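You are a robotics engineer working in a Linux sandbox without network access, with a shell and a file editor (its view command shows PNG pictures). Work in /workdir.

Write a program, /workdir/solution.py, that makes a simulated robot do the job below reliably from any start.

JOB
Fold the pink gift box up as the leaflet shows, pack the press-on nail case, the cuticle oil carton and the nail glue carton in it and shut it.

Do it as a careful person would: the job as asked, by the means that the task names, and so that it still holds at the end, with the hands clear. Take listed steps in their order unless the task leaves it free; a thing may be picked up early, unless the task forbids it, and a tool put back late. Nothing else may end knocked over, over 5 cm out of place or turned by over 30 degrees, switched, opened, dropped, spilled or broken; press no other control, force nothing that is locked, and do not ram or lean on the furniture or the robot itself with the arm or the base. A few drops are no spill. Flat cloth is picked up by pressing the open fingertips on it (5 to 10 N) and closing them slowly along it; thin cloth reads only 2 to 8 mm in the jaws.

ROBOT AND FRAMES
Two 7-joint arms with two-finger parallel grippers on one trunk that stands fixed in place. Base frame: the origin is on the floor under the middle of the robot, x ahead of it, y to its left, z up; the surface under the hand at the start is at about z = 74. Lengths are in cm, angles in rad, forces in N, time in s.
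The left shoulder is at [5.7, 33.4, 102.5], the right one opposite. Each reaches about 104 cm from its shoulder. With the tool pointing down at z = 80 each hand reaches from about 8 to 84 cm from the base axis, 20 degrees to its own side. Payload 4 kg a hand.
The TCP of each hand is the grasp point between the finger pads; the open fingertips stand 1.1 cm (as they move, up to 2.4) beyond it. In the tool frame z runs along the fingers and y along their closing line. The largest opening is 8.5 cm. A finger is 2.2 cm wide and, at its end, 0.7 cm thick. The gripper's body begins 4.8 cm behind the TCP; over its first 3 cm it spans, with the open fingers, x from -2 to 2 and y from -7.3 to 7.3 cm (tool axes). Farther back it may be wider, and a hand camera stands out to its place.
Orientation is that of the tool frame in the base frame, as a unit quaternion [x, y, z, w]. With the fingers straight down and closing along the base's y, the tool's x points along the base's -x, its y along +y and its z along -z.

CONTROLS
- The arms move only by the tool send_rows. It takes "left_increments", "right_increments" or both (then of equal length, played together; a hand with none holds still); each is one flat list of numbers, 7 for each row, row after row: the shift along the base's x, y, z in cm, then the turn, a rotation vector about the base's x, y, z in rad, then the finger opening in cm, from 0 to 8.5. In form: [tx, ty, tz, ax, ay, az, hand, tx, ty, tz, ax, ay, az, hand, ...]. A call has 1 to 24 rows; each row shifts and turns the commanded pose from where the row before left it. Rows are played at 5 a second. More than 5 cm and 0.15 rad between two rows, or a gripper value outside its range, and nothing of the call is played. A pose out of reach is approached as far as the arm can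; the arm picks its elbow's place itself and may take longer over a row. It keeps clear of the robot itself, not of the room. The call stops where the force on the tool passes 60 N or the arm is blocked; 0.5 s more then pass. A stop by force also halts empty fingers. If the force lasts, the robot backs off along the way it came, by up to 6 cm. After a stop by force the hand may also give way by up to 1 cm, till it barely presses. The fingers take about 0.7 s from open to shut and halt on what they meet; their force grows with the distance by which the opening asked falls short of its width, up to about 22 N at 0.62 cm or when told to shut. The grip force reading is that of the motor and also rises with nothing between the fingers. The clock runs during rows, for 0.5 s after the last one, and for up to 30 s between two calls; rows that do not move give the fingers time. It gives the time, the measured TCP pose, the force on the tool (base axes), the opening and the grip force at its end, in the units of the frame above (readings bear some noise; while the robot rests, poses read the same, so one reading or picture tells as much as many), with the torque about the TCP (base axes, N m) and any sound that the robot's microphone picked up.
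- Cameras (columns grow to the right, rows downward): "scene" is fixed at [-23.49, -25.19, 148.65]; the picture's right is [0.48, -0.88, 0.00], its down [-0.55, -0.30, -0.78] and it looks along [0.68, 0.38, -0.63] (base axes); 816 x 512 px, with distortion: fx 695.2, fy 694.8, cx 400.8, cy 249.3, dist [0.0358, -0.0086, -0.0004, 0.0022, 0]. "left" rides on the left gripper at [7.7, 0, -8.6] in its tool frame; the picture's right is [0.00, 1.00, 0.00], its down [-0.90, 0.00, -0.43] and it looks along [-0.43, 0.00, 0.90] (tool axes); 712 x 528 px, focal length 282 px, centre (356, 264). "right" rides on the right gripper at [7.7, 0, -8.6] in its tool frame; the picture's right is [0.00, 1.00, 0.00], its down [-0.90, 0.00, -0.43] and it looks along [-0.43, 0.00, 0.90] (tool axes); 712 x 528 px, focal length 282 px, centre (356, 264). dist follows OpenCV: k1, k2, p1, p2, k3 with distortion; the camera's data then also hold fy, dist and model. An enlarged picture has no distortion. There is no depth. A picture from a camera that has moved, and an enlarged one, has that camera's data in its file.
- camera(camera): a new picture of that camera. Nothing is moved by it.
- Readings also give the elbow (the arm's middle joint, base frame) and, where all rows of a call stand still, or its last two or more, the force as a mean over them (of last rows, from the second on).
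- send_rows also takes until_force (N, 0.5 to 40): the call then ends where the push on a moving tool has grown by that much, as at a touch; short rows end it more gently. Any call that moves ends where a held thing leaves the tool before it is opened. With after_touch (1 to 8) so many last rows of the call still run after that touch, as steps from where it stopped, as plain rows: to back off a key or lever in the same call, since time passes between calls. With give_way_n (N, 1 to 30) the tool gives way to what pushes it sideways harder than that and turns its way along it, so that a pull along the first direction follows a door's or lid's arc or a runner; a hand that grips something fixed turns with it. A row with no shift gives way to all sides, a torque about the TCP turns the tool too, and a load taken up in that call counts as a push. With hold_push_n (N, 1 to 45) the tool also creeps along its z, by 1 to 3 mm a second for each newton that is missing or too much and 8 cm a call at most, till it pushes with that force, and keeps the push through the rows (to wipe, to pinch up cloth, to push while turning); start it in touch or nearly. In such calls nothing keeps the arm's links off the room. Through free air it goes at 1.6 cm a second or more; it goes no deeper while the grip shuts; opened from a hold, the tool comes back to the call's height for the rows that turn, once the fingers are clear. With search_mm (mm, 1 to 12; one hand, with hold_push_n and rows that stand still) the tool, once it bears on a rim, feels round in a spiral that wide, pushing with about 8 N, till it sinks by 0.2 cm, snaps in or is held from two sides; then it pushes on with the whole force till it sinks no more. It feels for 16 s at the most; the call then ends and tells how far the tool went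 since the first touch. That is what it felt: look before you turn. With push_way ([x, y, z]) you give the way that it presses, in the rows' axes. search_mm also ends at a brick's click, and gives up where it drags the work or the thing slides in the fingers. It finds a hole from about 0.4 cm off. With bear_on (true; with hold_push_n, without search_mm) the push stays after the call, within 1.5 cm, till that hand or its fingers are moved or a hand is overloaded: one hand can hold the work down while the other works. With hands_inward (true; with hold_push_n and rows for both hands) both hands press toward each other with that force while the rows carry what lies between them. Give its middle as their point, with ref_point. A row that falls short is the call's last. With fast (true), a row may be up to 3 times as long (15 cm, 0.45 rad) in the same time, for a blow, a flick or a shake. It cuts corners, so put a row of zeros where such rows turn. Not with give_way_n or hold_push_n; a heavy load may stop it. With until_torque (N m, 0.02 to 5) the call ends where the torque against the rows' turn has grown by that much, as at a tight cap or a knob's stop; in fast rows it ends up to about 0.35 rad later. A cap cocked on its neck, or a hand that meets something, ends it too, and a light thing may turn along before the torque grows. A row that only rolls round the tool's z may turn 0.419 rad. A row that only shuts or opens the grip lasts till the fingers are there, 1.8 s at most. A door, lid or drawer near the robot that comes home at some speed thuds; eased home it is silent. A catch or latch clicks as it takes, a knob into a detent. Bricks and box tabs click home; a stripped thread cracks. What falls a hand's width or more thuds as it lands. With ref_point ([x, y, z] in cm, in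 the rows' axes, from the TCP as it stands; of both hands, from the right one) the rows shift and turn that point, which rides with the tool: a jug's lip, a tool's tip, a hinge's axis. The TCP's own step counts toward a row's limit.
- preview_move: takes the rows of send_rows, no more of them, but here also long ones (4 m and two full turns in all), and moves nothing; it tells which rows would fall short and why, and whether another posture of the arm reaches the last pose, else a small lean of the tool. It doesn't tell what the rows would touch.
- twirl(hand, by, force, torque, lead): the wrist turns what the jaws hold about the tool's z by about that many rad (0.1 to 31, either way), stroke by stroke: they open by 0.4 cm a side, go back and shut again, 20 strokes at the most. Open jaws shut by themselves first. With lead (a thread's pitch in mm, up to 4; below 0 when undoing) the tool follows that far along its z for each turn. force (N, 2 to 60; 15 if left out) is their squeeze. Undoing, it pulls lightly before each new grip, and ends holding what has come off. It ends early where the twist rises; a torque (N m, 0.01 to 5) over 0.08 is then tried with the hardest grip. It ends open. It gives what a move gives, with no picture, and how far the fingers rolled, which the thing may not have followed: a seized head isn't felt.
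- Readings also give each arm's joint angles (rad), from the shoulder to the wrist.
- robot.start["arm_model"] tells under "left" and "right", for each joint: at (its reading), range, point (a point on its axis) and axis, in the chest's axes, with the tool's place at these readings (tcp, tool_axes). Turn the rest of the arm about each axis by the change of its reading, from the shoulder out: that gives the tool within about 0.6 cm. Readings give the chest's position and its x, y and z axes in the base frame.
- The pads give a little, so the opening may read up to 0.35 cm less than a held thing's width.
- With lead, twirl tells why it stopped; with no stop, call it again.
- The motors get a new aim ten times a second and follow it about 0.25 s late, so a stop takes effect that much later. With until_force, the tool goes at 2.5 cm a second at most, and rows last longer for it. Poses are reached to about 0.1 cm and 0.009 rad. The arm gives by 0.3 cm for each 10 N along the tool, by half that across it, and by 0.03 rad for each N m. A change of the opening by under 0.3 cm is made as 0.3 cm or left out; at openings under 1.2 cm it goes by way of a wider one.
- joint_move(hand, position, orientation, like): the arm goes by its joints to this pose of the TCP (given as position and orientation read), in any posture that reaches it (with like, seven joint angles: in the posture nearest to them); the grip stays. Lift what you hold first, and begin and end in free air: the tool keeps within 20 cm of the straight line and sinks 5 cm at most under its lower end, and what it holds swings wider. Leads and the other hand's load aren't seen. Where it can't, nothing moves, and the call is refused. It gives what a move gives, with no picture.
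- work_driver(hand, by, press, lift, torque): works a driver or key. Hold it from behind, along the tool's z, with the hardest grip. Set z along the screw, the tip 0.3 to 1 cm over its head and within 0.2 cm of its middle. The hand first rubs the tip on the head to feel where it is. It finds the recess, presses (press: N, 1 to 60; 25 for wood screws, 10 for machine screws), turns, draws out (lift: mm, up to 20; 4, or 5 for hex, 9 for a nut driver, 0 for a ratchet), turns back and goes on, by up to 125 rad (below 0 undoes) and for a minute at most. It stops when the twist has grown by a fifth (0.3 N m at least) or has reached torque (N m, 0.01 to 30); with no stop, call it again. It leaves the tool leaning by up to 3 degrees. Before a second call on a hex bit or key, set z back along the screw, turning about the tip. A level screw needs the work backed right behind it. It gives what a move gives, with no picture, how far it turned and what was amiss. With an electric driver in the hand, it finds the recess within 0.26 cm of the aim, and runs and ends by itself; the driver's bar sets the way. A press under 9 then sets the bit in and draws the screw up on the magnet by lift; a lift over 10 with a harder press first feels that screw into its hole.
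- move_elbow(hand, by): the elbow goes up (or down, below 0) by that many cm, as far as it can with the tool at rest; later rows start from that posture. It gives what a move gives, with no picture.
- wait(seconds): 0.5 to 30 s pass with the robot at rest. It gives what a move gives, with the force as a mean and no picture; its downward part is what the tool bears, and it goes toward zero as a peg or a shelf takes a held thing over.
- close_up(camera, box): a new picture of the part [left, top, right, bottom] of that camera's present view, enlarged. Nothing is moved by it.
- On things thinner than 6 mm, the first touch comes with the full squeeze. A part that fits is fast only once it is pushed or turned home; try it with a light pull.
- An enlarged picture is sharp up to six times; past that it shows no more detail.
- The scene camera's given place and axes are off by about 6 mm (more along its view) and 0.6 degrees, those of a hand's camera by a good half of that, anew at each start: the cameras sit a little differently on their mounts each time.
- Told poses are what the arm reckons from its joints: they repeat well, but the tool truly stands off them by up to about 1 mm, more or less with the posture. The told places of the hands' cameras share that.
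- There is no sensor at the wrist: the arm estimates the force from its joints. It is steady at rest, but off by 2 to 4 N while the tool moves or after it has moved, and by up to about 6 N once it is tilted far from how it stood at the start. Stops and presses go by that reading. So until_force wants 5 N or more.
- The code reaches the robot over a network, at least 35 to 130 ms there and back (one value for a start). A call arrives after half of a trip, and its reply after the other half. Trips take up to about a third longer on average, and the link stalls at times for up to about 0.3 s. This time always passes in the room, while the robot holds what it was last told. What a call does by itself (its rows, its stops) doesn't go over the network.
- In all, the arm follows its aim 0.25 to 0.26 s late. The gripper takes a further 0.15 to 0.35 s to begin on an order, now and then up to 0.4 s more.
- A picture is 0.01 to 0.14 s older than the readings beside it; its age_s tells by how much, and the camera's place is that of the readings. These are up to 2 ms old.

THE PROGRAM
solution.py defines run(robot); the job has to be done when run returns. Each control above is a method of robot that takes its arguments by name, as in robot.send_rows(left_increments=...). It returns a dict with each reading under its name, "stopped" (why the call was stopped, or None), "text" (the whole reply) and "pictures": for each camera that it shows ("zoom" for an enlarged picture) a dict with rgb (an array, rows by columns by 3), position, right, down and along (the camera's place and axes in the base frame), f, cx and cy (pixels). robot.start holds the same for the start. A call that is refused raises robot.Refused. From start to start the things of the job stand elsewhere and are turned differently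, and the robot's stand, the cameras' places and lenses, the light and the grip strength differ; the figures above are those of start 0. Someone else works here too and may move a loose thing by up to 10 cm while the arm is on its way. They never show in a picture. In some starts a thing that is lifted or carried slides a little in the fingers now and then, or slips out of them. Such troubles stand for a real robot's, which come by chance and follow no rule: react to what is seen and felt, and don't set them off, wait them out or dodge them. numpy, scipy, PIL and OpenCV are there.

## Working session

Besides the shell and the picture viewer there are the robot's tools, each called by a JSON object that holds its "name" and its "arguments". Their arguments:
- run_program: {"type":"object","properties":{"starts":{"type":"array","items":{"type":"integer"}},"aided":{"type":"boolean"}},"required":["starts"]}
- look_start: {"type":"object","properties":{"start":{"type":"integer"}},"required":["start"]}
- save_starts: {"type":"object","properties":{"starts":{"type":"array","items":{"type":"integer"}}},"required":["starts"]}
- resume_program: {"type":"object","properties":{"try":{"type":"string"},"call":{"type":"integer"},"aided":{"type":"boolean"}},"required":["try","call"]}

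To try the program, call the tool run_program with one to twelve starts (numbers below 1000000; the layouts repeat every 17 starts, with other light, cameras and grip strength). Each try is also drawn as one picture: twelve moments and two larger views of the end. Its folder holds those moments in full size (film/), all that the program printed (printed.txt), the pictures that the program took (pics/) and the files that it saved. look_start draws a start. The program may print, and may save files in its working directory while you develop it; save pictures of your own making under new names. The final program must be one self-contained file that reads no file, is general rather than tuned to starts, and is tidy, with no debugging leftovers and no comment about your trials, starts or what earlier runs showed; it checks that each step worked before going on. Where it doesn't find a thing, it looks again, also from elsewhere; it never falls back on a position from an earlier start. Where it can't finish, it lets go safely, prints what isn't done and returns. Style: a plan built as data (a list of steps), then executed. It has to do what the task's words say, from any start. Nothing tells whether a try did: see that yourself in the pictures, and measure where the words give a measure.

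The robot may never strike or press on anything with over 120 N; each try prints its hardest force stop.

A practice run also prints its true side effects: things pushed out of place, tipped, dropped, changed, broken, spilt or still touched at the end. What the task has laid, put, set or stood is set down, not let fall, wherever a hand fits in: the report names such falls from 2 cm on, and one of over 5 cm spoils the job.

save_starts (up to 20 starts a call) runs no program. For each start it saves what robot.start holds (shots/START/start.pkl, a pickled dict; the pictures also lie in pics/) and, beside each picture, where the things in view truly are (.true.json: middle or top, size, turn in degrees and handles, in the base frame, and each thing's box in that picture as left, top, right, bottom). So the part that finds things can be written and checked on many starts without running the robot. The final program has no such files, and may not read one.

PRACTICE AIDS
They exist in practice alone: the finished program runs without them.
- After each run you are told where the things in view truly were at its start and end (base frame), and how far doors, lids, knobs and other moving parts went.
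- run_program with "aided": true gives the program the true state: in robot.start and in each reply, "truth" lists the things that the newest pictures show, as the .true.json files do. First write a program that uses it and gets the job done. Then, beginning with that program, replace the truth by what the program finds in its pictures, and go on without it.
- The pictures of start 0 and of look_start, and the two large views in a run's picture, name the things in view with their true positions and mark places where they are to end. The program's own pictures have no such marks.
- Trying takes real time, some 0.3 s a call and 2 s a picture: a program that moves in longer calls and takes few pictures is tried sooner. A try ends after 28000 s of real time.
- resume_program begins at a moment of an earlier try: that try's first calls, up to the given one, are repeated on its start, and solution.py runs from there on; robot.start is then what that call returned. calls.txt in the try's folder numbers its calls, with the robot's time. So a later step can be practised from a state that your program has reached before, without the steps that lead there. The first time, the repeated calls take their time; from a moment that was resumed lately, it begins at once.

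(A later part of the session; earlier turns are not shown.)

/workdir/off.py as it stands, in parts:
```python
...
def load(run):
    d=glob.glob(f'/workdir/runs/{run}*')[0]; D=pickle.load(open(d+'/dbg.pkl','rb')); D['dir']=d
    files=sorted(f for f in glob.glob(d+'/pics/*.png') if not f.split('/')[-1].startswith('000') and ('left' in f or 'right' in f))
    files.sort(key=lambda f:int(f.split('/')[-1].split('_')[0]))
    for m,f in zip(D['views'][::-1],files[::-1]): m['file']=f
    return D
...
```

{"name": "resume_program", "arguments": {"try": "088_start173590", "call": 379, "aided": true}}

```text
start 173590: the program ran to its end; ended at 988 s after 83 calls; force stops 0; side effects: none; picture: runs/096_start173590/film.png
truly, at the start (base frame, cm): pink gift box middle [42.5, 17.4, 74.1], turned -95.0 degrees; press-on nail case middle [48.3, -4.4, 75.6], turned -107.0 degrees; pink gift box inside top [42.7, 17.4, 74.3], turned -95.0 degrees; cuticle oil carton middle [46.0, -12.1, 75.8], turned 163.0 degrees; nail glue carton middle [44.0, -18.6, 75.6], turned 163.0 degrees; order board middle [46.2, -11.3, 74.4], turned 163.0 degrees; pink gift box right back ear middle [49.7, 6.4, 74.1], turned to 0.0 degrees (shut 90.0, open 0.0); pink gift box right lid wing middle [57.9, 6.6, 74.1], turned to 0.0 degrees (shut 90.0, open 0.0); pink gift box front wall middle [34.2, 18.2, 74.1], turned to -0.0 degrees (shut 90.0, open 0.0); pink gift box back wall middle [50.8, 16.6, 74.1], turned to -0.0 degrees (shut 90.0, open 0.0); pink gift box left side middle [43.5, 27.7, 74.1], turned to 0.0 degrees (shut 90.0, open 0.0); pink gift box wall top middle [31.7, 18.4, 74.1], turned to -0.0 degrees (shut 90.0, open 0.0); pink gift box right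 side middle [41.5, 7.1, 74.1], turned to 0.0 degrees (shut 90.0, open 0.0); pink gift box left front ear middle [35.0, 28.5, 74.1], turned to -0.0 degrees (shut 90.0, open 0.0); pink gift box left back ear middle [51.7, 26.9, 74.1], turned to 0.0 degrees (shut 90.0, open 0.0); pink gift box inner wall middle [29.3, 18.7, 74.1], turned to -0.0 degrees (shut 90.0, open 0.0)
truly, at the end (base frame, cm): pink gift box middle [44.2, 17.8, 74.1], turned -84.0 degrees; pink gift box inside top [44.4, 17.9, 74.3], turned -84.0 degrees; pink gift box left lid wing middle [44.0, 25.5, 76.5], turned to 92.9 degrees (shut 90.0, open 0.0); pink gift box left side middle [43.4, 26.0, 76.3], turned to 89.8 degrees (shut 90.0, open 0.0); pink gift box right lid wing middle [45.5, 10.3, 76.5], turned to 91.2 degrees (shut 90.0, open 0.0); pink gift box right side middle [45.1, 9.7, 76.3], turned to 89.8 degrees (shut 90.0, open 0.0); pink gift box lid middle [44.9, 17.9, 78.1], turned to 96.0 degrees (shut 90.0, open 0.0); pink gift box wall top middle [38.4, 17.3, 78.5], turned to 89.7 degrees (shut 90.0, open 0.0); pink gift box back wall middle [50.5, 18.5, 76.3], turned to 87.3 degrees (shut 90.0, open 0.0); pink gift box inner wall middle [38.8, 17.3, 76.3], turned to 90.5 degrees (shut 90.0, open 0.0); pink gift box front wall middle [38.1, 17.2, 76.3], turned to 89.4 degrees (shut 90.0, open 0.0); pink gift box lid flap middle [39.2, 17.3, 76.1], turned to 82.0 degrees (shut 90.0, open 0.0); order board middle [46.2, -11.3, 74.4], turned 163.0 degrees; gift box leaflet middle [75.6, 57.8, 87.3], turned -86.0 degrees
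truly, parts that move: pink gift box right back ear turns from 90 (shut) to 0 (open) degrees: 0 at the start, -71.8 to 147.3 on the way, 89.3 at the end; pink gift box right lid wing turns from 90 (shut) to 0 (open) degrees: 0 at the start, 0 to 161.9 on the way, 91.2 at the end; pink gift box front wall turns from 90 (shut) to 0 (open) degrees: -0 at the start, -0 to 90.8 on the way, 89.4 at the end; pink gift box back wall turns from 90 (shut) to 0 (open) degrees: -0 at the start, -0.2 to 90.7 on the way, 87.3 at the end; pink gift box left side turns from 90 (shut) to 0 (open) degrees: 0 at the start, 0 to 159.7 on the way, 89.8 at the end; pink gift box wall top turns from 90 (shut) to 0 (open) degrees: -0 at the start, -0 to 93.8 on the way, 89.7 at the end; pink gift box right side turns from 90 (shut) to 0 (open) degrees: 0 at the start, 0 to 158.7 on the way, 89.8 at the end; pink gift box left front ear turns from 90 (shut) to 0 (open) degrees: -0 at the start, -75 to 146.2 on the way, 90 at the end
borne bw84 lid71 flap45 end[-6.84  8.09] box[-0.07  0.01] R[ 0.89 -5.26  4.88] F[ 5. -2. 25.] Lz4.88
over bw85 lid79 flap101 end[-4.65  4.09] box[-0.07  0.01] R[ 1.36 -4.67  5.05] F[ 1. -1.  0.] Lz4.83
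guide bw85 lid80 flap95 end[-5.    3.86] box[-0.07  0.01] R[ 1.36 -4.95  4.78] F[ 7. -4. 20.] Lz4.83
tucking the flap in: forced
tucking the flap in: not done yet
borne bw87 lid94 flap85 end[-5.1  0.7] box[-0.14  0.04] R[ 0.88 -5.2   4.9 ] F[ 5. -3. 28.] Lz4.86
over bw87 lid94 flap85 end[-5.12  0.7 ] box[-0.03  0.12] R[ 1.29 -4.45  5.  ] F[-1. -2.  1.] Lz4.81
guide bw87 lid94 flap85 end[-5.11  0.7 ] box[-0.03  0.12] R[ 1.3  -4.57  4.83] F[ 6. -2. 20.] Lz4.81
eased bw87 lid95 flap83 end[-5.21  0.61] box[-0.13  0.13] R[ 1.27 -4.57  4.83] F[ 5. -2. 20.] Lz5.03
#433 tucking the flap in: Ls=90/90 Rs=90/90 Lfe=90/85 Rfe=90/85 Lbe=89/85 Rbe=89/87 fw=89/89 wt=90/90 iw=90/87 bw=87/86 lid=96/92 flap=82/88 Lw=93/95 Rw=91/94 err[-0.14  0.04]0 @44,18,-84 g((2.8), 423) F(31, 417)
#448 pressing the lid home: err[-0.07 -0.  ]0 @44,18,-84 g((4.2), 435) F(20, 437)
The box is folded, packed and shut.
calls 448 t 988 real 98
```

{"name": "resume_program", "arguments": {"try": "088_start182418", "call": 381, "aided": true}}

```text
start 182418: the program ran to its end; ended at 1216 s after 179 calls; force stops 0; side effects: none; picture: runs/097_start182418/film.png
truly, at the start (base frame, cm): pink gift box middle [52.8, 23.2, 74.1], turned -105.0 degrees; press-on nail case middle [45.3, -18.6, 75.6], turned 117.0 degrees; pink gift box inside top [53.0, 23.1, 74.3], turned -105.0 degrees; cuticle oil carton middle [41.7, -11.4, 75.8], turned 27.0 degrees; nail glue carton middle [38.7, -5.3, 75.6], turned 27.0 degrees; order board middle [42.1, -12.1, 74.4], turned 27.0 degrees; pink gift box front wall middle [44.8, 25.3, 74.1], turned to -0.0 degrees (shut 90.0, open 0.0); pink gift box wall top middle [42.4, 26.0, 74.1], turned to -0.0 degrees (shut 90.0, open 0.0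); pink gift box inner wall middle [40.0, 26.6, 74.1], turned to -0.0 degrees (shut 90.0, open 0.0); pink gift box right side middle [50.1, 13.2, 74.1], turned to 0.0 degrees (shut 90.0, open 0.0); pink gift box right front ear middle [41.9, 15.4, 74.1], turned to -0.0 degrees (shut 90.0, open 0.0); pink gift box left side middle [55.5, 33.1, 74.1], turned to 0.0 degrees (shut 90.0, open 0.0); pink gift box left front ear middle [47.3, 35.3, 74.1], turned to -0.0 degrees (shut 90.0, open 0.0); pink gift box back wall middle [60.8, 21.0, 74.1], turned to -0.0 degrees (shut 90.0, open 0.0); pink gift box right back ear middle [58.1, 11.1, 74.1], turned to 0.0 degrees (shut 90.0, open 0.0); pink gift box left back ear middle [63.5, 30.9, 74.1], turned to 0.0 degrees (shut 90.0, open 0.0)
truly, at the end (base frame, cm): pink gift box middle [32.9, 23.3, 74.1], turned -97.0 degrees; press-on nail case middle [32.7, 28.9, 75.1], turned 83.0 degrees; pink gift box inside top [33.0, 23.3, 74.3], turned -97.0 degrees; cuticle oil carton middle [33.5, 23.2, 75.3], turned -11.0 degrees; nail glue carton middle [30.7, 19.3, 75.1], turned -6.0 degrees; pink gift box right lid wing middle [40.0, 14.8, 82.9], turned to 93.2 degrees (shut 90.0, open 0.0); pink gift box lid flap middle [41.3, 22.3, 89.1], turned to 62.5 degrees (shut 90.0, open 0.0); pink gift box left lid wing middle [41.9, 30.0, 82.9], turned to 90.3 degrees (shut 90.0, open 0.0); pink gift box lid middle [42.5, 22.1, 82.6], turned to 46.8 degrees (shut 90.0, open 0.0); pink gift box left side middle [33.8, 31.3, 76.3], turned to 91.8 degrees (shut 90.0, open 0.0); pink gift box right side middle [31.9, 15.3, 76.3], turned to 91.8 degrees (shut 90.0, open 0.0); pink gift box right back ear middle [38.0, 17.0, 76.2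], turned to 87.7 degrees (shut 90.0, open 0.0); pink gift box left back ear middle [39.4, 28.2, 76.2], turned to 87.7 degrees (shut 90.0, open 0.0); pink gift box wall top middle [27.0, 24.0, 78.5], turned to 87.6 degrees (shut 90.0, open 0.0); pink gift box back wall middle [40.6, 22.4, 75.6], turned to 40.3 degrees (shut 90.0, open 0.0); pink gift box inner wall middle [27.4, 24.0, 76.4], turned to 91.5 degrees (shut 90.0, open 0.0)
truly, parts that move: pink gift box front wall turns from 90 (shut) to 0 (open) degrees: -0 at the start, -0.2 to 90.7 on the way, 89.3 at the end; pink gift box wall top turns from 90 (shut) to 0 (open) degrees: -0 at the start, -0 to 93.8 on the way, 87.6 at the end; pink gift box inner wall turns from 90 (shut) to 0 (open) degrees: -0 at the start, -0 to 122.3 on the way, 91.5 at the end; pink gift box right side turns from 90 (shut) to 0 (open) degrees: 0 at the start, 0 to 154.8 on the way, 91.8 at the end; pink gift box right front ear turns from 90 (shut) to 0 (open) degrees: -0 at the start, -58.7 to 145.9 on the way, 89.5 at the end; pink gift box left side turns from 90 (shut) to 0 (open) degrees: 0 at the start, 0 to 159.2 on the way, 91.8 at the end; pink gift box left front ear turns from 90 (shut) to 0 (open) degrees: -0 at the start, -73.5 to 147 on the way, 89.6 at the end; pink gift box back wall turns from 90 (shut) to 0 (open) degrees: -0 at the start, -0.5 to 90.6 on the way, 40.3 at the end
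end[-6.81  7.63] box[0.11 0.14] R[ 1.12 -5.26  4.84] F[ 5. -2. 24.] Lz4.85
over bw85 lid78 flap96 end[-4.94  4.21] box[0.21 0.13] R[ 1.32 -4.7   5.15] F[ 0. -3.  2.] Lz4.81
guide bw85 lid79 flap93 end[-5.1   4.12] box[0.21 0.13] R[ 1.33 -4.91  4.76] F[ 7. -6. 21.] Lz4.85
tucking the flap in: forced
tucking the flap in: not done yet
borne bw-0 lid52 flap76 end[15.28 11.78] box[-0.08  0.11] R[ 0.89 -5.25  4.85] F[ 5. -5. 30.] Lz2.27
over bw-0 lid50 flap82 end[15.54 11.29] box[-0.67 -0.63] R[ 1.35 -4.47  5.18] F[ 1. -0. -1.] Lz1.65
guide bw-0 lid49 flap82 end[15.65 11.25] box[-0.77 -0.62] R[ 1.25 -4.7   4.99] F[ 7. -3. 22.] Lz1.64
eased bw12 lid73 flap82 end[ 8.14 13.09] box[-0.77 -0.62] R[ 1.2  -4.69  4.99] F[ 6. -3. 20.] Lz4.59
tucking the flap in: not done yet
borne bw-0 lid53 flap73 end[15.22 11.95] box[-0.07  0.11] R[ 0.93 -5.33  4.83] F[ 7. -5. 31.] Lz2.30
over bw-0 lid40 flap82 end[17.28 10.34] box[-3.9  -2.62] R[ 1.15 -4.35  5.11] F[ 1. -2.  1.] Lz0.82
guide bw-0 lid40 flap82 end[17.28 10.35] box[-3.9  -2.62] R[ 1.21 -4.71  2.3 ] F[ 1. -1.  2.] Lz0.82
eased bw0 lid72 flap64 end[11.35 13.32] box[-4.   -2.62] R[ 1.15 -4.72  2.25] F[ 6. -5. 19.] Lz4.90
tucking the flap in: not done yet
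borne bw-0 lid53 flap85 end[14.65 11.46] box[-0.21  0.16] R[ 0.69 -5.3   4.86] F[ 8. -2. 34.] Lz2.40
over bw-0 lid50 flap88 end[15.15 11.08] box[-0.55 -0.39] R[ 1.24 -4.32  5.13] F[ 1. -3.  3.] Lz1.70
guide bw-0 lid50 flap88 end[15.17 11.07] box[-0.65 -0.4 ] R[ 1.23 -4.33  5.01] F[ 8. -0. 21.] Lz1.71
eased bw4 lid79 flap88 end[ 8.22 12.2 ] box[-0.8  -0.72] R[ 1.02 -4.54  5.01] F[ 6. -1. 20.] Lz4.64
tucking the flap in: not done yet
borne bw72 lid65 flap62 end[-3.99 10.83] box[-0.15  0.04] R[ 0.87 -5.42  4.82] F[ 8. -4. 34.] Lz6.03
tucking the flap in: stopped in row 1 (right hand): the arm was blocked (forearm on the robot's body); the commanded pose is now the measured one
withdrawing the right hand: stopped in row 1 (right hand): the arm was blocked (forearm on the robot's body); the commanded pose is now the measured one
tucking the flap in: not done yet
tucking the flap in: the box is not under the hand
tucking the flap in: not done yet
#525 tucking the flap in: Ls=92/91 Rs=92/87 Lfe=90/87 Rfe=90/84 Lbe=88/88 Rbe=88/86 fw=89/89 wt=88/93 iw=92/87 bw=40/78 lid=47/10 flap=62/180 Lw=90/95 Rw=93/94 err[ 0.02 -2.41]0 @35,23,-97 g((1.3), 454) F(38, 470)
Giving up: tucking the flap in did not work.
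Not done: tucking the flap in, pressing the lid home
calls 528 t 1216 real 239
```

```bash
cd /workdir; cat lg.sh; cat vw.py; grep -v '^$' runs/097_start182418/log.txt | cut -c1-170 | head -60; cat runs/097_start182418/printed.txt | head -12
```

```text
# sh lg.sh RUN 'step prefix' : compact log of one step
awk -v p="== $2" 'index($0,"==")==1{on=(index($0,p)==1)} on' /workdir/runs/$1*/log.txt | sed 's/ q\[[^]]*\]//g; s/  */ /g; s/<carry_out//; s/; the commanded.*//' | cut -c1-150
from off import *
# python vw.py cols width run:step-regex:by-regex:slice ...
cols,w=int(sys.argv[1]),int(sys.argv[2]); ims=[]
for a in sys.argv[3:]:
    run,step,by,sl=a.split(':',3); D=load(run)
    V=[m for m in D['views'] if re.search(step,m['step']) and re.search(by,m['by'])]
    for m in eval('V['+sl+']'):
        v=getview(m); im=draw(v,getbox(m) if os.environ.get('BOX') else None)
        if os.environ.get('CROP'): x0,y0,x1,y1=map(int,os.environ['CROP'].split(',')); im=im[y0:y1,x0:x1].copy()
        cv2.putText(im,f"{run[-6:]} {m['n']} {m['by']}",(5,18),0,0.55,(0,0,255),1); ims.append(im)
tile(ims,cols,w)
== tucking the flap in
384 swing<come<hold  r[14.4   5.08 22.14] F[ 1. -1.  2.] w0.0/24.2 q[1.2, 0.5, 0.5, 1.6, 0.0, 0.8, -0.7] gap9.0  
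385 come<hold<tuck_flap  r[ 1.03 -6.42 11.31] F[ 1. -0.  1.] w0.0/23.8 q[1.5, 0.7, 0.6, 1.6, 0.0, 0.7, -1.1] gap12.9  
386 hold<tuck_flap  r[ 1.08 -6.39  9.25] F[ 1. -1.  2.] w0.0/23.7 q[1.5, 0.7, 0.6, 1.6, 0.0, 0.6, -1.1] gap13.1  
387 feel<lower<hold  r[ 1.   -6.38  4.42] F[ 1. -0.  2.] w0.0/20.1 q[1.5, 0.8, 0.5, 1.7, -0.0, 0.5, -1.1] gap9.0 stopped in row 15 (right hand): the force on the tool cha
388 shift<bear<hold  r[ 0.95 -6.21  4.39] F[ 6. -3. 25.] w0.0/20.6 q[1.5, 0.8, 0.5, 1.7, 0.0, 0.5, -1.1] gap9.0  
390 swing<come<tuck_flap  l[-12.87   6.84  22.03] F[-1. -1. -0.] w0.0/24.1 q[-0.1, 0.4, 0.1, 1.6, -0.4, 1.2, 0.3] gap9.0  
391 come<tuck_flap  l[-1.25 20.56 17.76] F[-0. -0.  0.] w0.0/24.2 q[0.1, 0.7, 0.1, 1.2, -0.4, 1.2, 0.0] gap9.0  
392 tuck_flap  l[-1.17 20.61  8.7 ] F[ 1. -1.  0.] w0.0/24.2 q[0.0, 0.8, 0.0, 1.3, -0.4, 1.0, 0.1] gap9.0  
393 tuck_flap  l[-1.12  4.89  9.21] F[-1. -0.  2.] w0.0/24.1 q[0.1, 0.7, 0.0, 1.6, -0.4, 1.1, 0.1] gap6.2  
394 tuck_flap  l[-1.24  5.65  5.11] F[ 2. -0.  7.] w0.0/24.2 q[0.1, 1.0, 0.0, 1.3, -0.4, 1.4, 0.1] gap8.7  
395 shift<bear<tuck_flap  l[-1.27  6.09  4.85] F[-2.  1. 30.] w0.0/24.0 q[0.0, 1.0, 0.0, 1.3, -0.4, 1.4, 0.1] gap9.2  
396 tuck_flap  r[ 1.23 -7.3  10.38] F[ 0.  0. -0.] w0.0/24.5 q[1.0, 0.6, 0.1, 1.8, -0.2, 0.4, -0.7] gap11.1  
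397 tuck_flap  r[ 1.22 -5.94  5.66] F[-0. -2.  1.] w0.0/24.1 q[1.0, 0.7, 0.0, 1.8, -0.3, 0.3, -0.6] gap7.4  
398 tuck_flap  r[ 1.26 -5.78  4.95] F[ 0. -3.  2.] w0.0/23.9 q[1.0, 0.7, 0.0, 1.8, -0.3, 0.3, -0.6] gap6.9  
399 tuck_flap  r[ 1.28 -6.09  4.81] F[ 0. -0.  1.] w0.0/24.7 q[1.0, 0.7, 0.0, 1.8, -0.3, 0.3, -0.6] gap7.0  
400 shift<bear<tuck_flap  r[ 1.27 -5.99  4.54] F[ 7. -6. 21.] w0.0/24.4 q[1.0, 0.7, 0.0, 1.8, -0.3, 0.3, -0.6] gap7.0  
401 shift<rise<retire  r[ 1.27 -6.1   9.75] F[ 2. -2. -1.] w0.0/24.2 q[1.0, 0.6, 0.1, 1.7, -0.2, 0.4, -0.7] gap9.7  
402 retire<withdraw  r[13.82  4.53 21.85] F[ 1. -1. -1.] w0.0/23.9 q[0.6, 0.5, 0.0, 1.5, -0.3, 0.8, -0.4] gap13.9  
403 station<retire<withdraw  r[13.78  4.22 22.03] F[ 1. -1. -2.] w0.0/24.7 q[0.4, 0.6, -0.2, 1.4, -0.2, 1.0, 1.1] gap13.7  
404 shift<rise<retire  l[-1.41  5.61  9.84] F[ 0. -1. -2.] w0.0/24.2 q[0.1, 0.9, 0.0, 1.3, -0.4, 1.4, 0.1] gap11.5  
405 retire<withdraw  l[-13.4    5.4   22.08] F[ 0. -2. -1.] w0.0/24.1 q[-0.1, 0.7, 0.0, 1.2, -0.3, 1.8, 0.2] gap9.0  
406 station<retire<withdraw  l[-13.16   6.95  21.99] F[-0. -0.  1.] w0.0/23.6 q[-0.4, 0.4, -0.3, 1.6, -0.3, 1.2, 1.8] gap9.0  
409 swing<come<hold  r[14.59  5.03 22.1 ] F[ 1. -2.  0.] w0.0/24.3 q[1.1, 0.5, 0.4, 1.6, 0.1, 0.8, -0.7] gap9.0  
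410 come<hold<tuck_flap  r[ 0.96 -6.39 11.26] F[ 2. -0.  1.] w0.0/24.1 q[1.5, 0.7, 0.5, 1.6, 0.1, 0.7, -1.1] gap13.1  
411 hold<tuck_flap  r[ 1.   -6.38  9.26] F[ 1. -1.  2.] w0.0/24.5 q[1.5, 0.7, 0.5, 1.6, 0.1, 0.6, -1.1] gap13.3  
412 feel<lower<hold  r[ 0.92 -6.39  4.41] F[ 0. -0.  3.] w0.0/20.2 q[1.5, 0.8, 0.5, 1.7, 0.1, 0.5, -1.1] gap9.0 stopped in row 15 (right hand): the force on the tool chan
413 shift<bear<hold  r[ 0.88 -6.18  4.39] F[ 6. -5. 30.] w0.0/20.0 q[1.5, 0.8, 0.5, 1.7, 0.1, 0.5, -1.1] gap9.0  
415 swing<come<tuck_flap  l[-13.18   6.17  22.23] F[ 1. -0.  0.] w0.0/24.2 q[-0.1, 0.7, 0.1, 1.2, -0.3, 1.8, 0.2] gap9.0  
416 come<tuck_flap  l[-1.06  4.51 15.99] F[-1. -1.  0.] w0.0/24.4 q[0.1, 0.8, 0.1, 1.3, -0.4, 1.5, 0.0] gap5.9  
417 tuck_flap  l[-1.02  4.58  8.1 ] F[-0. -2.  2.] w0.0/23.8 q[0.1, 0.9, 0.1, 1.4, -0.4, 1.4, 0.1] gap7.5  
418 tuck_flap  l[-1.4   5.7   4.69] F[-0. -2. -1.] w0.0/24.1 q[0.1, 0.9, 0.1, 1.3, -0.4, 1.3, 0.1] gap8.7  
419 shift<bear<tuck_flap  l[-1.44  6.47  2.27] F[-0.  7. 10.] w0.0/24.2 q[0.1, 1.0, 0.1, 1.3, -0.4, 1.3, 0.2] gap9.8  
420 tuck_flap  r[ 1.22 -7.28 10.42] F[ 1. -2. -0.] w0.0/23.8 q[1.0, 0.6, 0.0, 1.8, -0.2, 0.4, -0.7] gap12.1  
421 tuck_flap  r[ 1.23 -5.96  5.64] F[ 2. -2. -1.] w0.0/24.4 q[0.9, 0.7, -0.0, 1.8, -0.2, 0.3, -0.7] gap8.9  
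422 tuck_flap  r[ 1.29 -5.55  4.98] F[ 1. -0. -1.] w0.0/23.9 q[0.9, 0.7, -0.0, 1.8, -0.2, 0.3, -0.7] gap8.2  
423 tuck_flap  r[ 1.19 -5.88  4.9 ] F[1. 1. 1.] w0.0/24.2 q[0.9, 0.7, -0.0, 1.8, -0.2, 0.3, -0.7] gap8.5  
424 shift<bear<ease_in  r[ 1.19 -5.78  4.78] F[ 7. -3. 22.] w0.0/24.4 q[0.9, 0.7, -0.0, 1.8, -0.2, 0.3, -0.7] gap8.4  
425 ease_in<tuck_flap  l[-1.33  0.03  5.32] F[-0. -1.  2.] w0.0/24.0 q[0.1, 0.9, 0.0, 1.5, -0.4, 1.3, 0.2] gap2.6  
426 ease_in<tuck_flap  l[-1.35 -0.08  4.59] F[-1. -0.  1.] w0.0/24.1 q[0.1, 0.9, 0.0, 1.5, -0.4, 1.2, 0.2] gap3.0  
427 tuck_flap  r[ 1.18 -9.29  9.45] F[ 2.  0. -1.] w0.0/24.2 q[1.0, 0.6, 0.1, 1.8, -0.2, 0.4, -0.8] gap8.3  
428 tuck_flap  l[-1.39  0.62  6.67] F[-1. -1.  0.] w0.0/24.0 q[0.1, 0.9, 0.0, 1.5, -0.4, 1.3, 0.2] gap7.2  
429 shift<rise<retire  r[ 1.19 -9.24  9.67] F[ 1. -1. -1.] w0.0/23.9 q[1.0, 0.6, 0.1, 1.8, -0.2, 0.4, -0.8] gap7.3  
430 retire<withdraw  r[13.6  -1.09 21.77] F[ 0. -1. -1.] w0.0/23.9 q[0.6, 0.4, 0.0, 1.7, -0.2, 0.8, -0.4] gap13.1  
431 station<retire<withdraw  r[13.47 -1.31 21.98] F[ 1. -1.  0.] w0.0/24.3 q[0.5, 0.4, -0.1, 1.6, -0.3, 1.0, 1.1] gap12.8  
432 shift<rise<retire  l[-1.4   0.58  9.53] F[-0. -0.  1.] w0.0/24.1 q[0.1, 0.8, 0.0, 1.5, -0.4, 1.4, 0.1] gap11.6  
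433 retire<withdraw  l[-13.56   0.06  21.8 ] F[ 0. -1.  0.] w0.0/24.3 q[-0.1, 0.6, 0.1, 1.4, -0.3, 1.7, 0.2] gap9.0  
434 station<retire<withdraw  l[-13.36   1.66  21.94] F[-1. -1. -1.] w0.0/23.6 q[-0.4, 0.3, -0.2, 1.8, -0.3, 1.1, 1.9] gap9.0  
437 swing<come<hold  r[15.12  1.28 22.07] F[1. 0. 2.] w0.0/24.3 q[1.5, 0.5, 0.8, 1.7, -0.0, 0.8, -0.7] gap9.0  
438 come<hold<tuck_flap  r[ 1.01 -6.34 11.32] F[1. 1. 1.] w0.0/24.5 q[1.6, 0.8, 0.7, 1.6, -0.1, 0.7, -1.0] gap8.7  
439 hold<tuck_flap  r[ 0.95 -6.41  9.3 ] F[ 1. -0.  1.] w0.0/24.3 q[1.6, 0.8, 0.7, 1.6, -0.1, 0.7, -1.0] gap9.8  
440 feel<lower<hold  r[ 1.06 -6.45  4.4 ] F[ 1. -2.  3.] w0.0/20.2 q[1.6, 0.9, 0.7, 1.6, -0.2, 0.6, -1.0] gap10.7 stopped in row 14 (right hand): the force on the tool ch
441 shift<bear<hold  r[ 0.94 -6.19  4.35] F[ 9. -6. 32.] w0.0/19.3 q[1.6, 0.9, 0.7, 1.6, -0.2, 0.6, -1.0] gap10.8  
443 swing<come<tuck_flap  l[-12.54   1.43  21.94] F[-1. -1.  0.] w0.0/24.0 q[-0.2, 0.3, 0.1, 1.8, -0.4, 1.1, 0.4] gap10.4  
444 come<tuck_flap  l[-1.25 18.55 18.97] F[-2. -1. -1.] w0.0/23.7 q[0.0, 0.7, 0.0, 1.2, -0.4, 1.2, 0.1] gap9.0  
445 tuck_flap  l[-1.18 18.55  9.83] F[-1.  0.  0.] w0.0/24.8 q[0.0, 0.8, -0.0, 1.4, -0.4, 1.0, 0.1] gap9.0  
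446 tuck_flap  l[-1.09  2.54  9.4 ] F[-1. -2.  1.] w0.0/24.4 q[0.0, 0.6, -0.0, 1.7, -0.4, 1.0, 0.2] gap4.1  
447 tuck_flap  l[-1.38  5.52  4.67] F[ 1. -1.  0.] w0.0/24.2 q[0.0, 1.0, -0.0, 1.3, -0.4, 1.3, 0.2] gap8.7  
448 shift<bear<tuck_flap  l[-1.41  6.39  2.3 ] F[-1.  7. 11.] w0.0/24.6 q[0.0, 1.0, -0.0, 1.3, -0.4, 1.3, 0.2] gap9.8  
449 tuck_flap  r[ 1.22 -7.38 10.31] F[-0. -1. -0.] w0.0/24.4 q[1.1, 0.6, 0.1, 1.7, -0.2, 0.5, -0.8] gap12.0  
borne bw84 lid71 flap50 end[-6.81  7.63] box[0.11 0.14] R[ 1.12 -5.26  4.84] F[ 5. -2. 24.] Lz4.85
over bw85 lid78 flap96 end[-4.94  4.21] box[0.21 0.13] R[ 1.32 -4.7   5.15] F[ 0. -3.  2.] Lz4.81
guide bw85 lid79 flap93 end[-5.1   4.12] box[0.21 0.13] R[ 1.33 -4.91  4.76] F[ 7. -6. 21.] Lz4.85
tucking the flap in: forced
tucking the flap in: not done yet
borne bw-0 lid52 flap76 end[15.28 11.78] box[-0.08  0.11] R[ 0.89 -5.25  4.85] F[ 5. -5. 30.] Lz2.27
over bw-0 lid50 flap82 end[15.54 11.29] box[-0.67 -0.63] R[ 1.35 -4.47  5.18] F[ 1. -0. -1.] Lz1.65
guide bw-0 lid49 flap82 end[15.65 11.25] box[-0.77 -0.62] R[ 1.25 -4.7   4.99] F[ 7. -3. 22.] Lz1.64
eased bw12 lid73 flap82 end[ 8.14 13.09] box[-0.77 -0.62] R[ 1.2  -4.69  4.99] F[ 6. -3. 20.] Lz4.59
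tucking the flap in: not done yet
borne bw-0 lid53 flap73 end[15.22 11.95] box[-0.07  0.11] R[ 0.93 -5.33  4.83] F[ 7. -5. 31.] Lz2.30
over bw-0 lid40 flap82 end[17.28 10.34] box[-3.9  -2.62] R[ 1.15 -4.35  5.11] F[ 1. -2.  1.] Lz0.82
```

```bash
cd /workdir; cat src/g_job.py src/c_model.py src/d_sight.py
```

```text
# ---------------------------------------------------------------- keeping track of the work

WORKSPACE = Frame(45, 15, -90)  # the middle of the part of the table that is searched for the box


class Job:
    """The robot and what it knows of the box and the room."""

    def __init__(self, robot):
        self.arms = Arms(robot)
        self.cameras = {hand: Camera() for hand in NAMES}
        self.box = Box(WORKSPACE, {}, "floor")
        self.room = None
        self.holder = RIGHT
        self.attempt = 0
        self.views = []

    @contextmanager
    def tolerating(self, doing):
        """Reports what goes wrong instead of passing it on."""
        try:
            yield
        except (Trouble, self.arms.robot.Refused) as trouble:
            print(f"{doing}: {trouble}")

    def view(self, hand):
        return View(self.cameras[hand], self.arms.picture(hand), self.arms, hand)

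    def place_hands(self, poses):
        """Stations both hands, first the one that makes way for the other."""
        leftward = poses[LEFT].point[1] > self.arms.aim[LEFT].point[1]
        for hand in (LEFT, RIGHT) if leftward else (RIGHT, LEFT):
            self.arms.station(hand, poses[hand])

    def lookout(self, hand):
        """The pose from which a hand's camera sees the whole box."""
        corners = np.vstack(self.box.faces(self.box.frame.to_base((0, 0, 100))))
        x, y, _ = (corners.min(axis=0) + corners.max(axis=0)) / 2
        return Frame(min(x, 56), y, -90).pose((13.5 * hand, 0, 22), facing(outward(-hand), 20, outward(hand)))

    def retire(self, hand):
        """Takes a hand up and out to its lookout."""
        arms, lookout = self.arms, self.lookout(hand)
        arms.rise(hand, 10)
        arms.move(hand, [arms.aim[hand]._replace(point=lookout.point, opening=0.0)], step=4.5)
        arms.station(hand, lookout)

    def withdraw(self):
        """Takes both hands to their lookouts, last the one that holds the box down."""
        for hand in -self.holder, self.holder:
            aim, lookout = self.arms.aim[hand], self.lookout(hand)
            if math.dist(aim.point, lookout.point) > 3 or abs(roll(hand, aim) - roll(hand, lookout)) > 10:
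                for _ in range(3):
                    with self.tolerating(f"withdrawing the {NAMES[hand]} hand"):
                        self.arms.let_go(hand)
                        self.retire(hand)
                        break

    def come(self, hand, pose):
        """Brings a hand from its lookout to a pose over the work."""
        self.arms.swing(hand, self.arms.aim[hand]._replace(axes=pose.axes, opening=pose.opening))
        self.arms.move(hand, [pose], step=4.5)

    def views_from(self, poses):
        self.place_hands(poses)
        return [self.view(hand) for hand in NAMES]

    def overlook(self, ahead):
        """Pictures of the whole table from high up."""
        return self.views_from({hand: BASE.pose((ahead, 3 - 17 * hand, 40), facing(180)) for hand in NAMES})

    def survey(self):
        """Finds the box, learns how the cameras sit and maps the table."""
        self.arms.play({hand: [Pose(np.r_[aim.point[:2], TABLE + 40], aim.axes, 0.0)]
                        for hand, aim in self.arms.aim.items()}, step=4.5)
        for ahead in 40, 46, 35:
            views = self.overlook(ahead)
            self.box = search(self.box, views)
            views += self.views_from({LEFT: BASE.pose((ahead + 10, max(18, self.box.frame.y + 6), 34), facing(0)),
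                                      RIGHT: BASE.pose((ahead + 6, -4, 34), facing(0))})
            self.box = fit(search(self.box, views), views)[0]
            views += self.views_from({hand: self.lookout(hand) for hand in NAMES})
            self.box, quality = fit(fit(self.box, views)[0], views, cameras=list(self.cameras.values()))
            if quality > 0.8:
                self.room = Room(views[:4], self.box)
                return
        raise Trouble("the box is not to be seen")

    def recognise(self, guesses, creases):
        """Tells whether the lookouts show the box in one of these shapes, and if so measures it and these creases."""
        self.views = [self.view(hand) for hand in NAMES]
        for place in (lambda box: box, lambda box: search(box, self.views)):
            fits = [refit(place(guess), self.views)[0] for guess in guesses]
            box = min(fits, key=lambda box: mismatch(box, self.views))
            box, quality = refit(scan(box, self.views, creases), self.views, creases)
            if quality > 0.55:
                self.box = box
                return True
        return False

    def look(self, hoped, creases):
        """Measures the box: as hoped, as before or in between. Where it is not seen, looks for it from high up."""
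        before = self.box.folded({name: self.box.angles.get(name, 0) for name in creases})
        between = hoped.folded({name: (hoped.angles[name] + before.angles[name]) / 2 for name in creases})
        guesses = [hoped] if hoped == before else [hoped, before, between]
        if self.recognise(guesses, creases):
            return
        for ahead in 40, 46:
            views = self.overlook(ahead)
            guesses = [search(guess, views) for guess in guesses]
            self.box = self.box._replace(frame=min(guesses, key=lambda box: mismatch(box, views)).frame)
            self.place_hands({hand: self.lookout(hand) for hand in NAMES})
            if self.recognise(guesses, creases):
                return
        raise Trouble("the box does not look as it should")

    def hold(self, frame, stance, height=CARD, force=30):
        """Presses a hand on the box, then makes sure that the box lies where it was seen."""
        hand, x, y, *axes = stance
        self.holder = hand
        self.come(hand, frame.pose((x, y, height + 7), facing(*axes)))
        self.arms.move(hand, [frame.pose((x, y, height + 5), facing(*axes))])
        if not self.arms.lower(hand, frame.pose((x, y, height - 1.2), facing(*axes)), height + 1.2):
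            raise Trouble("the box is not under the hand")
        self.arms.bear(hand, force + min(10, 4 * self.attempt))
        self.confirm(-hand)

    def confirm(self, hand):
        """Makes sure with one hand's camera that the box lies where it was last seen."""
        box, quality = refit(self.box, [self.view(hand)])
        if quality < 0.5 or math.dist(box.frame[:2], self.box.frame[:2]) > 0.8:
            raise Trouble("the box has moved")
        self.box = box


# ---------------------------------------------------------------- the box and the things

Panel = namedtuple("Panel", "parent hinge out outline")


def blank():
    """The panels of the flat box: what each hangs on, where, which way it lies, and its outline."""
    def whole(half):
        return half + [(-x, y) for x, y in reversed(half)]

    panels = {
        "floor": Panel(None, (0, 0), 0, whole([(8.15, -6.15), (8.15, 6.15)])),
        "front wall": Panel("floor", (0, -6.15), -90, whole([(8.2, -10.46), (8.2, -6.15)])),
        "wall top": Panel("front wall", (0, -10.46), -90, whole([(7.8, -11.15), (7.8, -10.46)])),
        "inner wall": Panel("wall top", (0, -11.15), -90, whole(
            [(2.5, -15.22), (3.1, -15.52), (5.8, -15.52), (6.4, -15.22), (7.55, -15.22), (7.8, -11.15)])),
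        "back wall": Panel("floor", (0, 6.15), 90, whole([(8.2, 6.15), (8.2, 10.44)])),
        "lid": Panel("back wall", (0, 10.44), 90, whole([(7.7, 10.44), (7.7, 21.72)])),
        "flap": Panel("lid", (0, 21.72), 90, whole([(7.2, 21.72), (6.05, 25.2)])),
    }
    for side, name in NAMES.items():
        def mirrored(outline):
            return [(side * x, y) for x, y in outline[::side]]

        wall, out = f"{name} side", outward(side)
        panels[wall] = Panel("floor", (side * 8.15, 0), out,
                             mirrored([(8.15, -5.8), (12.42, -5.8), (12.42, 5.8), (8.15, 5.8)]))
        panels[f"{name} front ear"] = Panel(wall, (0, -5.8), -90, mirrored(
            [(8.45, -5.8), (8.45, -11.38), (11.2, -11.38), (12.22, -9.35), (12.22, -5.8)]))
        panels[f"{name} back ear"] = Panel(wall, (0, 5.8), 90, mirrored(
            [(8.45, 5.8), (12.22, 5.8), (12.22, 8.8), (11.2, 10.8), (8.45, 10.8)]))
        panels[f"{name} wing"] = Panel("lid", (side * 7.7, 0), out, mirrored(
            [(7.7, 11.0), (8.9, 11.55), (9.8, 12.5), (11.2, 14.9), (11.2, 19.7), (7.7, 21.1)]))
    return panels


PANELS = blank()


class Box(namedtuple("Box", "frame angles base")):
    """Where the box is, how far its creases are folded and which panel lies on the table."""

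    def folded(self, angles):
        return self._replace(angles={**self.angles, **angles})

    def placings(self):
        """For each panel, the turn and the shift that take it from the flat blank to the base frame."""
        placed = {}
        for name, panel in PANELS.items():
            turn, shift = placed.get(panel.parent, (np.eye(3), np.zeros(3)))
            hinge = np.array([*panel.hinge, CARD / 2])
            fold = about(heading(panel.out - 90), self.angles.get(name, 0))
            placed[name] = turn @ fold, turn @ (hinge - fold @ hinge) + shift
        turn, shift = placed[self.base]
        turn = spin(self.frame.yaw) @ turn.T
        origin = self.frame.to_base((0, 0, 0)) - turn @ shift
        return {name: (turn @ own, turn @ offset + origin) for name, (own, offset) in placed.items()}

    def faces(self, eye):
        """The corners of each panel's face that looks toward the eye, counter-clockwise as seen from there."""
        faces = []
        for name, (turn, shift) in self.placings().items():
            inside = (eye - shift) @ turn[:, 2] > CARD / 2
            outline = PANELS[name].outline[::1 if inside else -1]
            faces.append(np.c_[outline, np.full(len(outline), CARD * inside)] @ turn.T + shift)
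        return faces


# ---------------------------------------------------------------- seeing

class Camera:
    """How a hand's camera sits off its told place: a shift and a turn in its own axes."""

    def __init__(self):
        self.error = np.zeros(6)


class View:
    """A picture from a hand's camera, with the robot's own parts masked out."""

    def __init__(self, camera, picture, arms, hand):
        self.camera = camera
        self.told = np.array(picture["position"]), np.array([picture[axis] for axis in ("right", "down", "along")]).T
        self.focal, self.centre = picture["f"], np.array([picture["cx"], picture["cy"]]) - 0.5
        rgb = cv2.GaussianBlur(picture["rgb"].astype(np.float32), (0, 0), 0.8)
        self.seen = self.unhidden(rgb.shape[:2], arms, hand)
        pixels = rgb[self.seen]
        self.rgb = rgb / np.median(pixels[pixels[:, 1] >= np.percentile(pixels[:, 1], 75)], axis=0)
        red, green, blue = np.moveaxis(self.rgb + 0.04, 2, 0)
        self.redness = (red - green) / (red + green)
        yellowness = (green - blue) / (green + blue)
        self.pink = self.seen & (self.redness > 0.055) & (yellowness < 0.1)
        self.hues = {"bright": np.log(np.clip(10 * self.rgb.max(axis=2), 1, 7.5)) / 2,
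                     "yellow": np.clip(yellowness - 0.05, 0, 0.25),
                     "green": np.clip(-self.redness - 0.03, 0, 0.25)}

    def unhidden(self, shape, arms, hand):
        hidden = np.zeros(shape, np.uint8)
        half = 11 * arms.aim[hand].opening
        own = [(half + 36, 25), (half + 50, 85), (half + 90, 88), (356, 260), (356, 270)]
        own += [(-column, row) for column, row in reversed(own)]
        cv2.fillPoly(hidden, [np.int32(own + self.centre)], 1)
        point, axes, _ = arms.measured(-hand)
        chain = [(*(point + axes @ (x, 0, z)), radius) for x, z, radius in (
            (0, 1.5, 2.2), (0, -2, 4), (0, -7, 7.5), (7, -10, 4.5), (3, -15, 7), (0, -31, 6.5))]
        chain = np.array(chain + [(*arms.read(-hand, "elbow"), 7)])
        balls = np.vstack([np.linspace(a, b, 8) for a, b in zip(chain, chain[1:])])
        for ball in balls:
            depth = (ball[:3] - self.eye) @ self.axes[:, 2]
            if depth > ball[3]:
                hull = self.project(ball[:3] + ball[3] * BALL)
                cv2.fillConvexPoly(hidden, cv2.convexHull(np.int32(hull)), 1)
        return hidden == 0

    @property
    def eye(self):
        return self.told[0] + self.told[1] @ self.camera.error[:3]

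    @property
    def axes(self):
        return self.told[1] @ Rotation.from_rotvec(self.camera.error[3:], degrees=True).as_matrix()

    def project(self, points):
        local = (points - self.eye) @ self.axes
        return np.clip(self.centre + self.focal * local[..., :2] / np.maximum(local[..., 2:], 0.5), -5000, 5000)

    def on_plane(self, pixels, height):
        """Where the rays through these pixels meet the plane at that height over the table."""
        rays = np.c_[(pixels - self.centre) / self.focal, np.ones(len(pixels))] @ self.axes.T
        return self.eye + rays * (TABLE + height - self.eye[2]) / np.minimum(rays[:, 2:], -0.05)

    def outlines(self, shape):
        faces = shape.faces(self.eye)
        return np.split(self.project(np.vstack(faces)), np.cumsum([len(face) for face in faces[:-1]]))

    def silhouette(self, shape):
        mask = np.zeros(self.seen.shape, np.uint8)
        for outline in self.outlines(shape):
            cv2.fillPoly(mask, [np.int32(outline * 16)], 1, shift=4)
        return mask


BALL = np.array([cos(up) * heading(way) + (0, 0, sin(up)) for way in range(0, 360, 30) for up in range(-75, 76, 30)])


def sample(image, pixels):
    pixels = pixels.astype(np.float32)
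    return cv2.remap(image.astype(np.float32), pixels[..., 0], pixels[..., 1], cv2.INTER_LINEAR)


def rim(view, box, reach):
    """Pairs points of the box's silhouette with the nearby end of the pink.

    Returns the weights that mix the faces' corners into those points, the pixels found,
    the silhouette's normals there and how many points were looked for."""
    outlines = view.outlines(box)
    corners = np.vstack(outlines)
    mix, normals, first = [], [], 0
    for outline in outlines:
        for start in range(first, first + len(outline)):
            end = first + (start + 1 - first) % len(outline)
            along = corners[end] - corners[start]
            length = np.linalg.norm(along)
            for share in np.arange(3, min(length, 700) - 2, 4) / max(length, 1):
                weights = np.zeros(len(corners))
                weights[[start, end]] = 1 - share, share
                mix.append(weights)
                normals.append((-along[1] / length, along[0] / length))
        first += len(outline)
    mix, normals = np.array(mix), np.array(normals)
    steps = np.arange(-reach - 3, reach + 3.1, 0.5)
    lines = (mix @ corners)[:, None] + steps[:, None] * normals[:, None]
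    clear = sample(view.silhouette(box), lines)[:, steps > 1.4].max(axis=1) < 0.5
    keep = clear & (sample(view.seen, lines).min(axis=1) > 0.9)
    if not keep.any():
        return mix[keep], normals[keep], normals[keep], 0
    mix, normals = mix[keep], normals[keep]
    profile = sample(view.rgb[..., 0] - view.rgb[..., 1], lines[keep])
    fall = profile[:, :-6] - profile[:, 6:]
    best = 3 + np.argmax(fall[:, 3:-3], axis=1)
    window = best[:, None] + np.arange(-3, 4)
    weight = np.maximum(np.take_along_axis(fall, window, 1), 1e-6) ** 2
    offset = (weight * steps[window + 3]).sum(axis=1) / weight.sum(axis=1)
    found = mix @ corners + offset[:, None] * normals
    inner, outer = (sample(view.redness, (found + way * normals)[:, None])[:, 0] for way in (-2.5, 2.5))
    good = (inner > 0.06) & (outer < 0.5 * inner)
    return mix[good], found[good], normals[good], len(good)


def fit(box, views, creases=(), cameras=(), reaches=(14, 7, 3, 3)):
    """Fits the box's place, these creases and these cameras' errors to the rim of the pink.

    Returns the box and the share of its rim that agrees with the pictures."""
    def varied(values):
        for index, camera in enumerate(cameras):
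            camera.error = values[3 + len(creases):][6 * index:6 * index + 6]
        return box._replace(frame=Frame(*values[:3])).folded(dict(zip(creases, values[3:])))

    def misses(values):
        shape = varied(values)
        return np.concatenate([((mix @ np.vstack(view.outlines(shape)) - found) * normals).sum(axis=1)
                               for view, (mix, found, normals, _) in zip(views, pairs)])

    values = np.r_[box.frame, [box.angles[name] for name in creases], *(camera.error for camera in cameras)]
    prior = np.r_[values[:3 + len(creases)], np.zeros(6 * len(cameras))]
    spread = np.r_[[3, 3, 10], [8] * len(creases), [0.15] * 6 * len(cameras)]
    for reach in reaches:
        pairs = [rim(view, varied(values), reach) for view in views]
        values = least_squares(lambda v: np.r_[misses(v), (v - prior) / spread], values,
                               loss="cauchy", f_scale=reach / 4, max_nfev=12, diff_step=1e-4).x
    return varied(values), np.sum(np.abs(misses(values)) < 2) / max(40, sum(pair[3] for pair in pairs))


def refit(box, views, creases=()):
    """The better of a fit that keeps near the box as given and one that looks farther."""
    near, far = fit(box, views, creases, reaches=(4, 3)), fit(box, views, creases)
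    return near if near[1] > far[1] + 0.02 else far


def largest(mask):
    """The pixels of the largest patch of a mask."""
    count, labels, stats, _ = cv2.connectedComponentsWithStats(mask.astype(np.uint8))
    return np.argwhere(labels == 1 + np.argmax(stats[1:, 4]))[:, ::-1] if count > 1 else np.empty((0, 2))


def settle(cost, place, tries, size=2.0):
    """The place (x, y, yaw) near this one at which the cost is least."""
    simplex = place + np.vstack([np.zeros(3), size * np.diag([1, 1, 4])])
    return minimize(cost, place, method="Nelder-Mead", options={"initial_simplex": simplex, "maxfev": tries}).x


def mismatch(box, views):
    """How many pixels are either pink or in the box's silhouette, but not both."""
    return sum(np.count_nonzero((view.silhouette(box) > 0) & view.seen ^ view.pink) for view in views)


def scan(box, views, creases):
    """The box with each of these creases at the rough angle that covers the pink best."""
    for name in 2 * list(creases):
        now = box.angles[name]
        box = min((box.folded({name: angle}) for angle in (now, *range(-30, 101, 10))),
                  key=lambda other: mismatch(other, views) + abs(other.angles[name] - now))
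    return box


def search(box, views):
    """The place at which the box, folded as it is, covers the pink best."""
    def cost(place):
        return mismatch(box._replace(frame=Frame(*place)), views)

    view, patch = max(((view, largest(view.pink)) for view in views), key=lambda pair: len(pair[1]))
    if len(patch) < 500:
        return box
    middle = view.on_plane(patch, 1).mean(axis=0)
    offset = box.frame.from_base(np.vstack(box.faces(view.eye))).mean(axis=0)
    starts = np.array([[*(middle - spin(yaw) @ offset)[:2], yaw] for yaw in range(-180, 180, 15)])
    results = [settle(cost, min(sector, key=cost), 50) for sector in np.split(starts, 6)]
    frame = Frame(*settle(cost, min(results, key=cost), 60))
    return box._replace(frame=frame) if math.dist(frame[:2], box.frame[:2]) < 30 else box
```

```bash
cd /workdir; BOX=1 python vw.py 3 620 '097_start182418:tuck:recognise|confirm:2:8'; python - <<'E'
from off import *
D=load('097_start182418')
for m in D['views']:
    T=m['truth']; print(m['n'],m['by'],m['hand'],{k:round(m['box'][1].get(k,0)) for k in('back wall','lid','flap')},[round(T['pink gift box '+k]['now']) for k in ('back wall','lid','lid flap') if 'pink gift box '+k in T])
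E
cat off.py
```

```text
382 survey -1 {'back wall': 43, 'lid': 0, 'flap': 58} [43, 0, 58]
383 survey 1 {'back wall': 43, 'lid': 0, 'flap': 58} [43, 0, 58]
389 confirm -1 {'back wall': 43, 'lid': 0, 'flap': 58} [43, 0, 58]
407 recognise -1 {'back wall': 43, 'lid': 0, 'flap': 58} [85, 78, 91]
408 recognise 1 {'back wall': 43, 'lid': 0, 'flap': 58} [85, 78, 91]
414 confirm -1 {'back wall': 85, 'lid': 79, 'flap': 75} [85, 78, 93]
435 recognise -1 {'back wall': 85, 'lid': 79, 'flap': 75} [19, 45, 63]
436 recognise 1 {'back wall': 85, 'lid': 79, 'flap': 75} [19, 45, 63]
442 confirm -1 {'back wall': 22, 'lid': 40, 'flap': 58} [19, 44, 63]
464 recognise -1 {'back wall': 22, 'lid': 40, 'flap': 58} [8, 44, 63]
465 recognise 1 {'back wall': 22, 'lid': 40, 'flap': 58} [8, 44, 63]
471 confirm -1 {'back wall': 8, 'lid': 45, 'flap': 49} [8, 44, 63]
493 recognise -1 {'back wall': 8, 'lid': 45, 'flap': 49} [19, 45, 63]
494 recognise 1 {'back wall': 8, 'lid': 45, 'flap': 49} [19, 45, 63]
500 confirm -1 {'back wall': 18, 'lid': 46, 'flap': 62} [19, 45, 63]
515 recognise -1 {'back wall': 18, 'lid': 46, 'flap': 62} [40, 47, 62]
516 recognise 1 {'back wall': 18, 'lid': 46, 'flap': 62} [40, 47, 62]
524 recognise -1 {'back wall': 90, 'lid': 4, 'flap': 7} [40, 47, 62]
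525 recognise 1 {'back wall': 90, 'lid': 4, 'flap': 7} [40, 47, 62]
import pickle,time,glob,os,sys
for f in sorted(glob.glob('/workdir/src/*.py')): exec(compile(open(f).read(),f,'exec'))
np.set_printoptions(precision=2,suppress=True,linewidth=170)
class FakeRobot:
    def __init__(s,r): s.start=r
def mkview(cams,h,r):
    A=Arms(FakeRobot(r)); return View(cams[h],r['pictures'][NAMES[h]],A,h)
def draw(v,shape=None):
    im=np.clip(v.rgb*190,0,255).astype(np.uint8)[...,::-1].copy(); im[~v.seen]//=2
    if shape is not None:
        for o in v.outlines(shape): cv2.polylines(im,[np.int32(o*16)],True,(0,160,0),1,cv2.LINE_AA,4)
    return im
def tile(ims,cols,w=None,out='/workdir/pics/s.png'):
    if w: ims=[cv2.resize(i,(w,int(i.shape[0]*w/i.shape[1])),interpolation=cv2.INTER_AREA) for i in ims]
    ims=ims+[ims[0]*0]*(-len(ims)%cols)
    cv2.imwrite(out,np.vstack([np.hstack(ims[k:k+cols]) for k in range(0,len(ims),cols)]))
import json
from PIL import Image
class FakeArms(Arms):
    def __init__(s,reading,aim): s.reading=reading; s.aim={h:Pose(*a) for h,a in aim.items()}
def load(run):
    d=glob.glob(f'/workdir/runs/{run}*')[0]; D=pickle.load(open(d+'/dbg.pkl','rb')); D['dir']=d
    files=sorted(f for f in glob.glob(d+'/pics/*.png') if not f.split('/')[-1].startswith('000') and ('left' in f or 'right' in f))
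    files.sort(key=lambda f:int(f.split('/')[-1].split('_')[0]))
    for m,f in zip(D['views'][::-1],files[::-1]): m['file']=f
    return D
def getview(m,err=None):
    p=json.load(open(m['file'][:-4]+'.json')); p['rgb']=np.array(Image.open(m['file']).convert('RGB'))
    c=Camera(); c.error=m['err'] if err is None else err
    return View(c,p,FakeArms(m['reading'],m['aim']),m['hand'])
def getbox(m): return Box(Frame(*m['box'][0]),m['box'][1],m['box'][2])
TN={'flap':'lid flap','left wing':'left lid wing','right wing':'right lid wing'}
def truebox(m):
    T=m['truth']; A={k:T['pink gift box '+TN.get(k,k)]['now'] for k in PANELS if 'pink gift box '+TN.get(k,k) in T}; b=T['pink gift box']
    if b['tilt']<20: return Box(Frame(*b['centre'][:2],b['yaw']),A,'floor')
    c=np.array(T['pink gift box back wall']['pivot'])-spin(b['yaw'])@[0,6.15,0]
    return Box(Frame(*c[:2],b['yaw']),A,'back wall')
```

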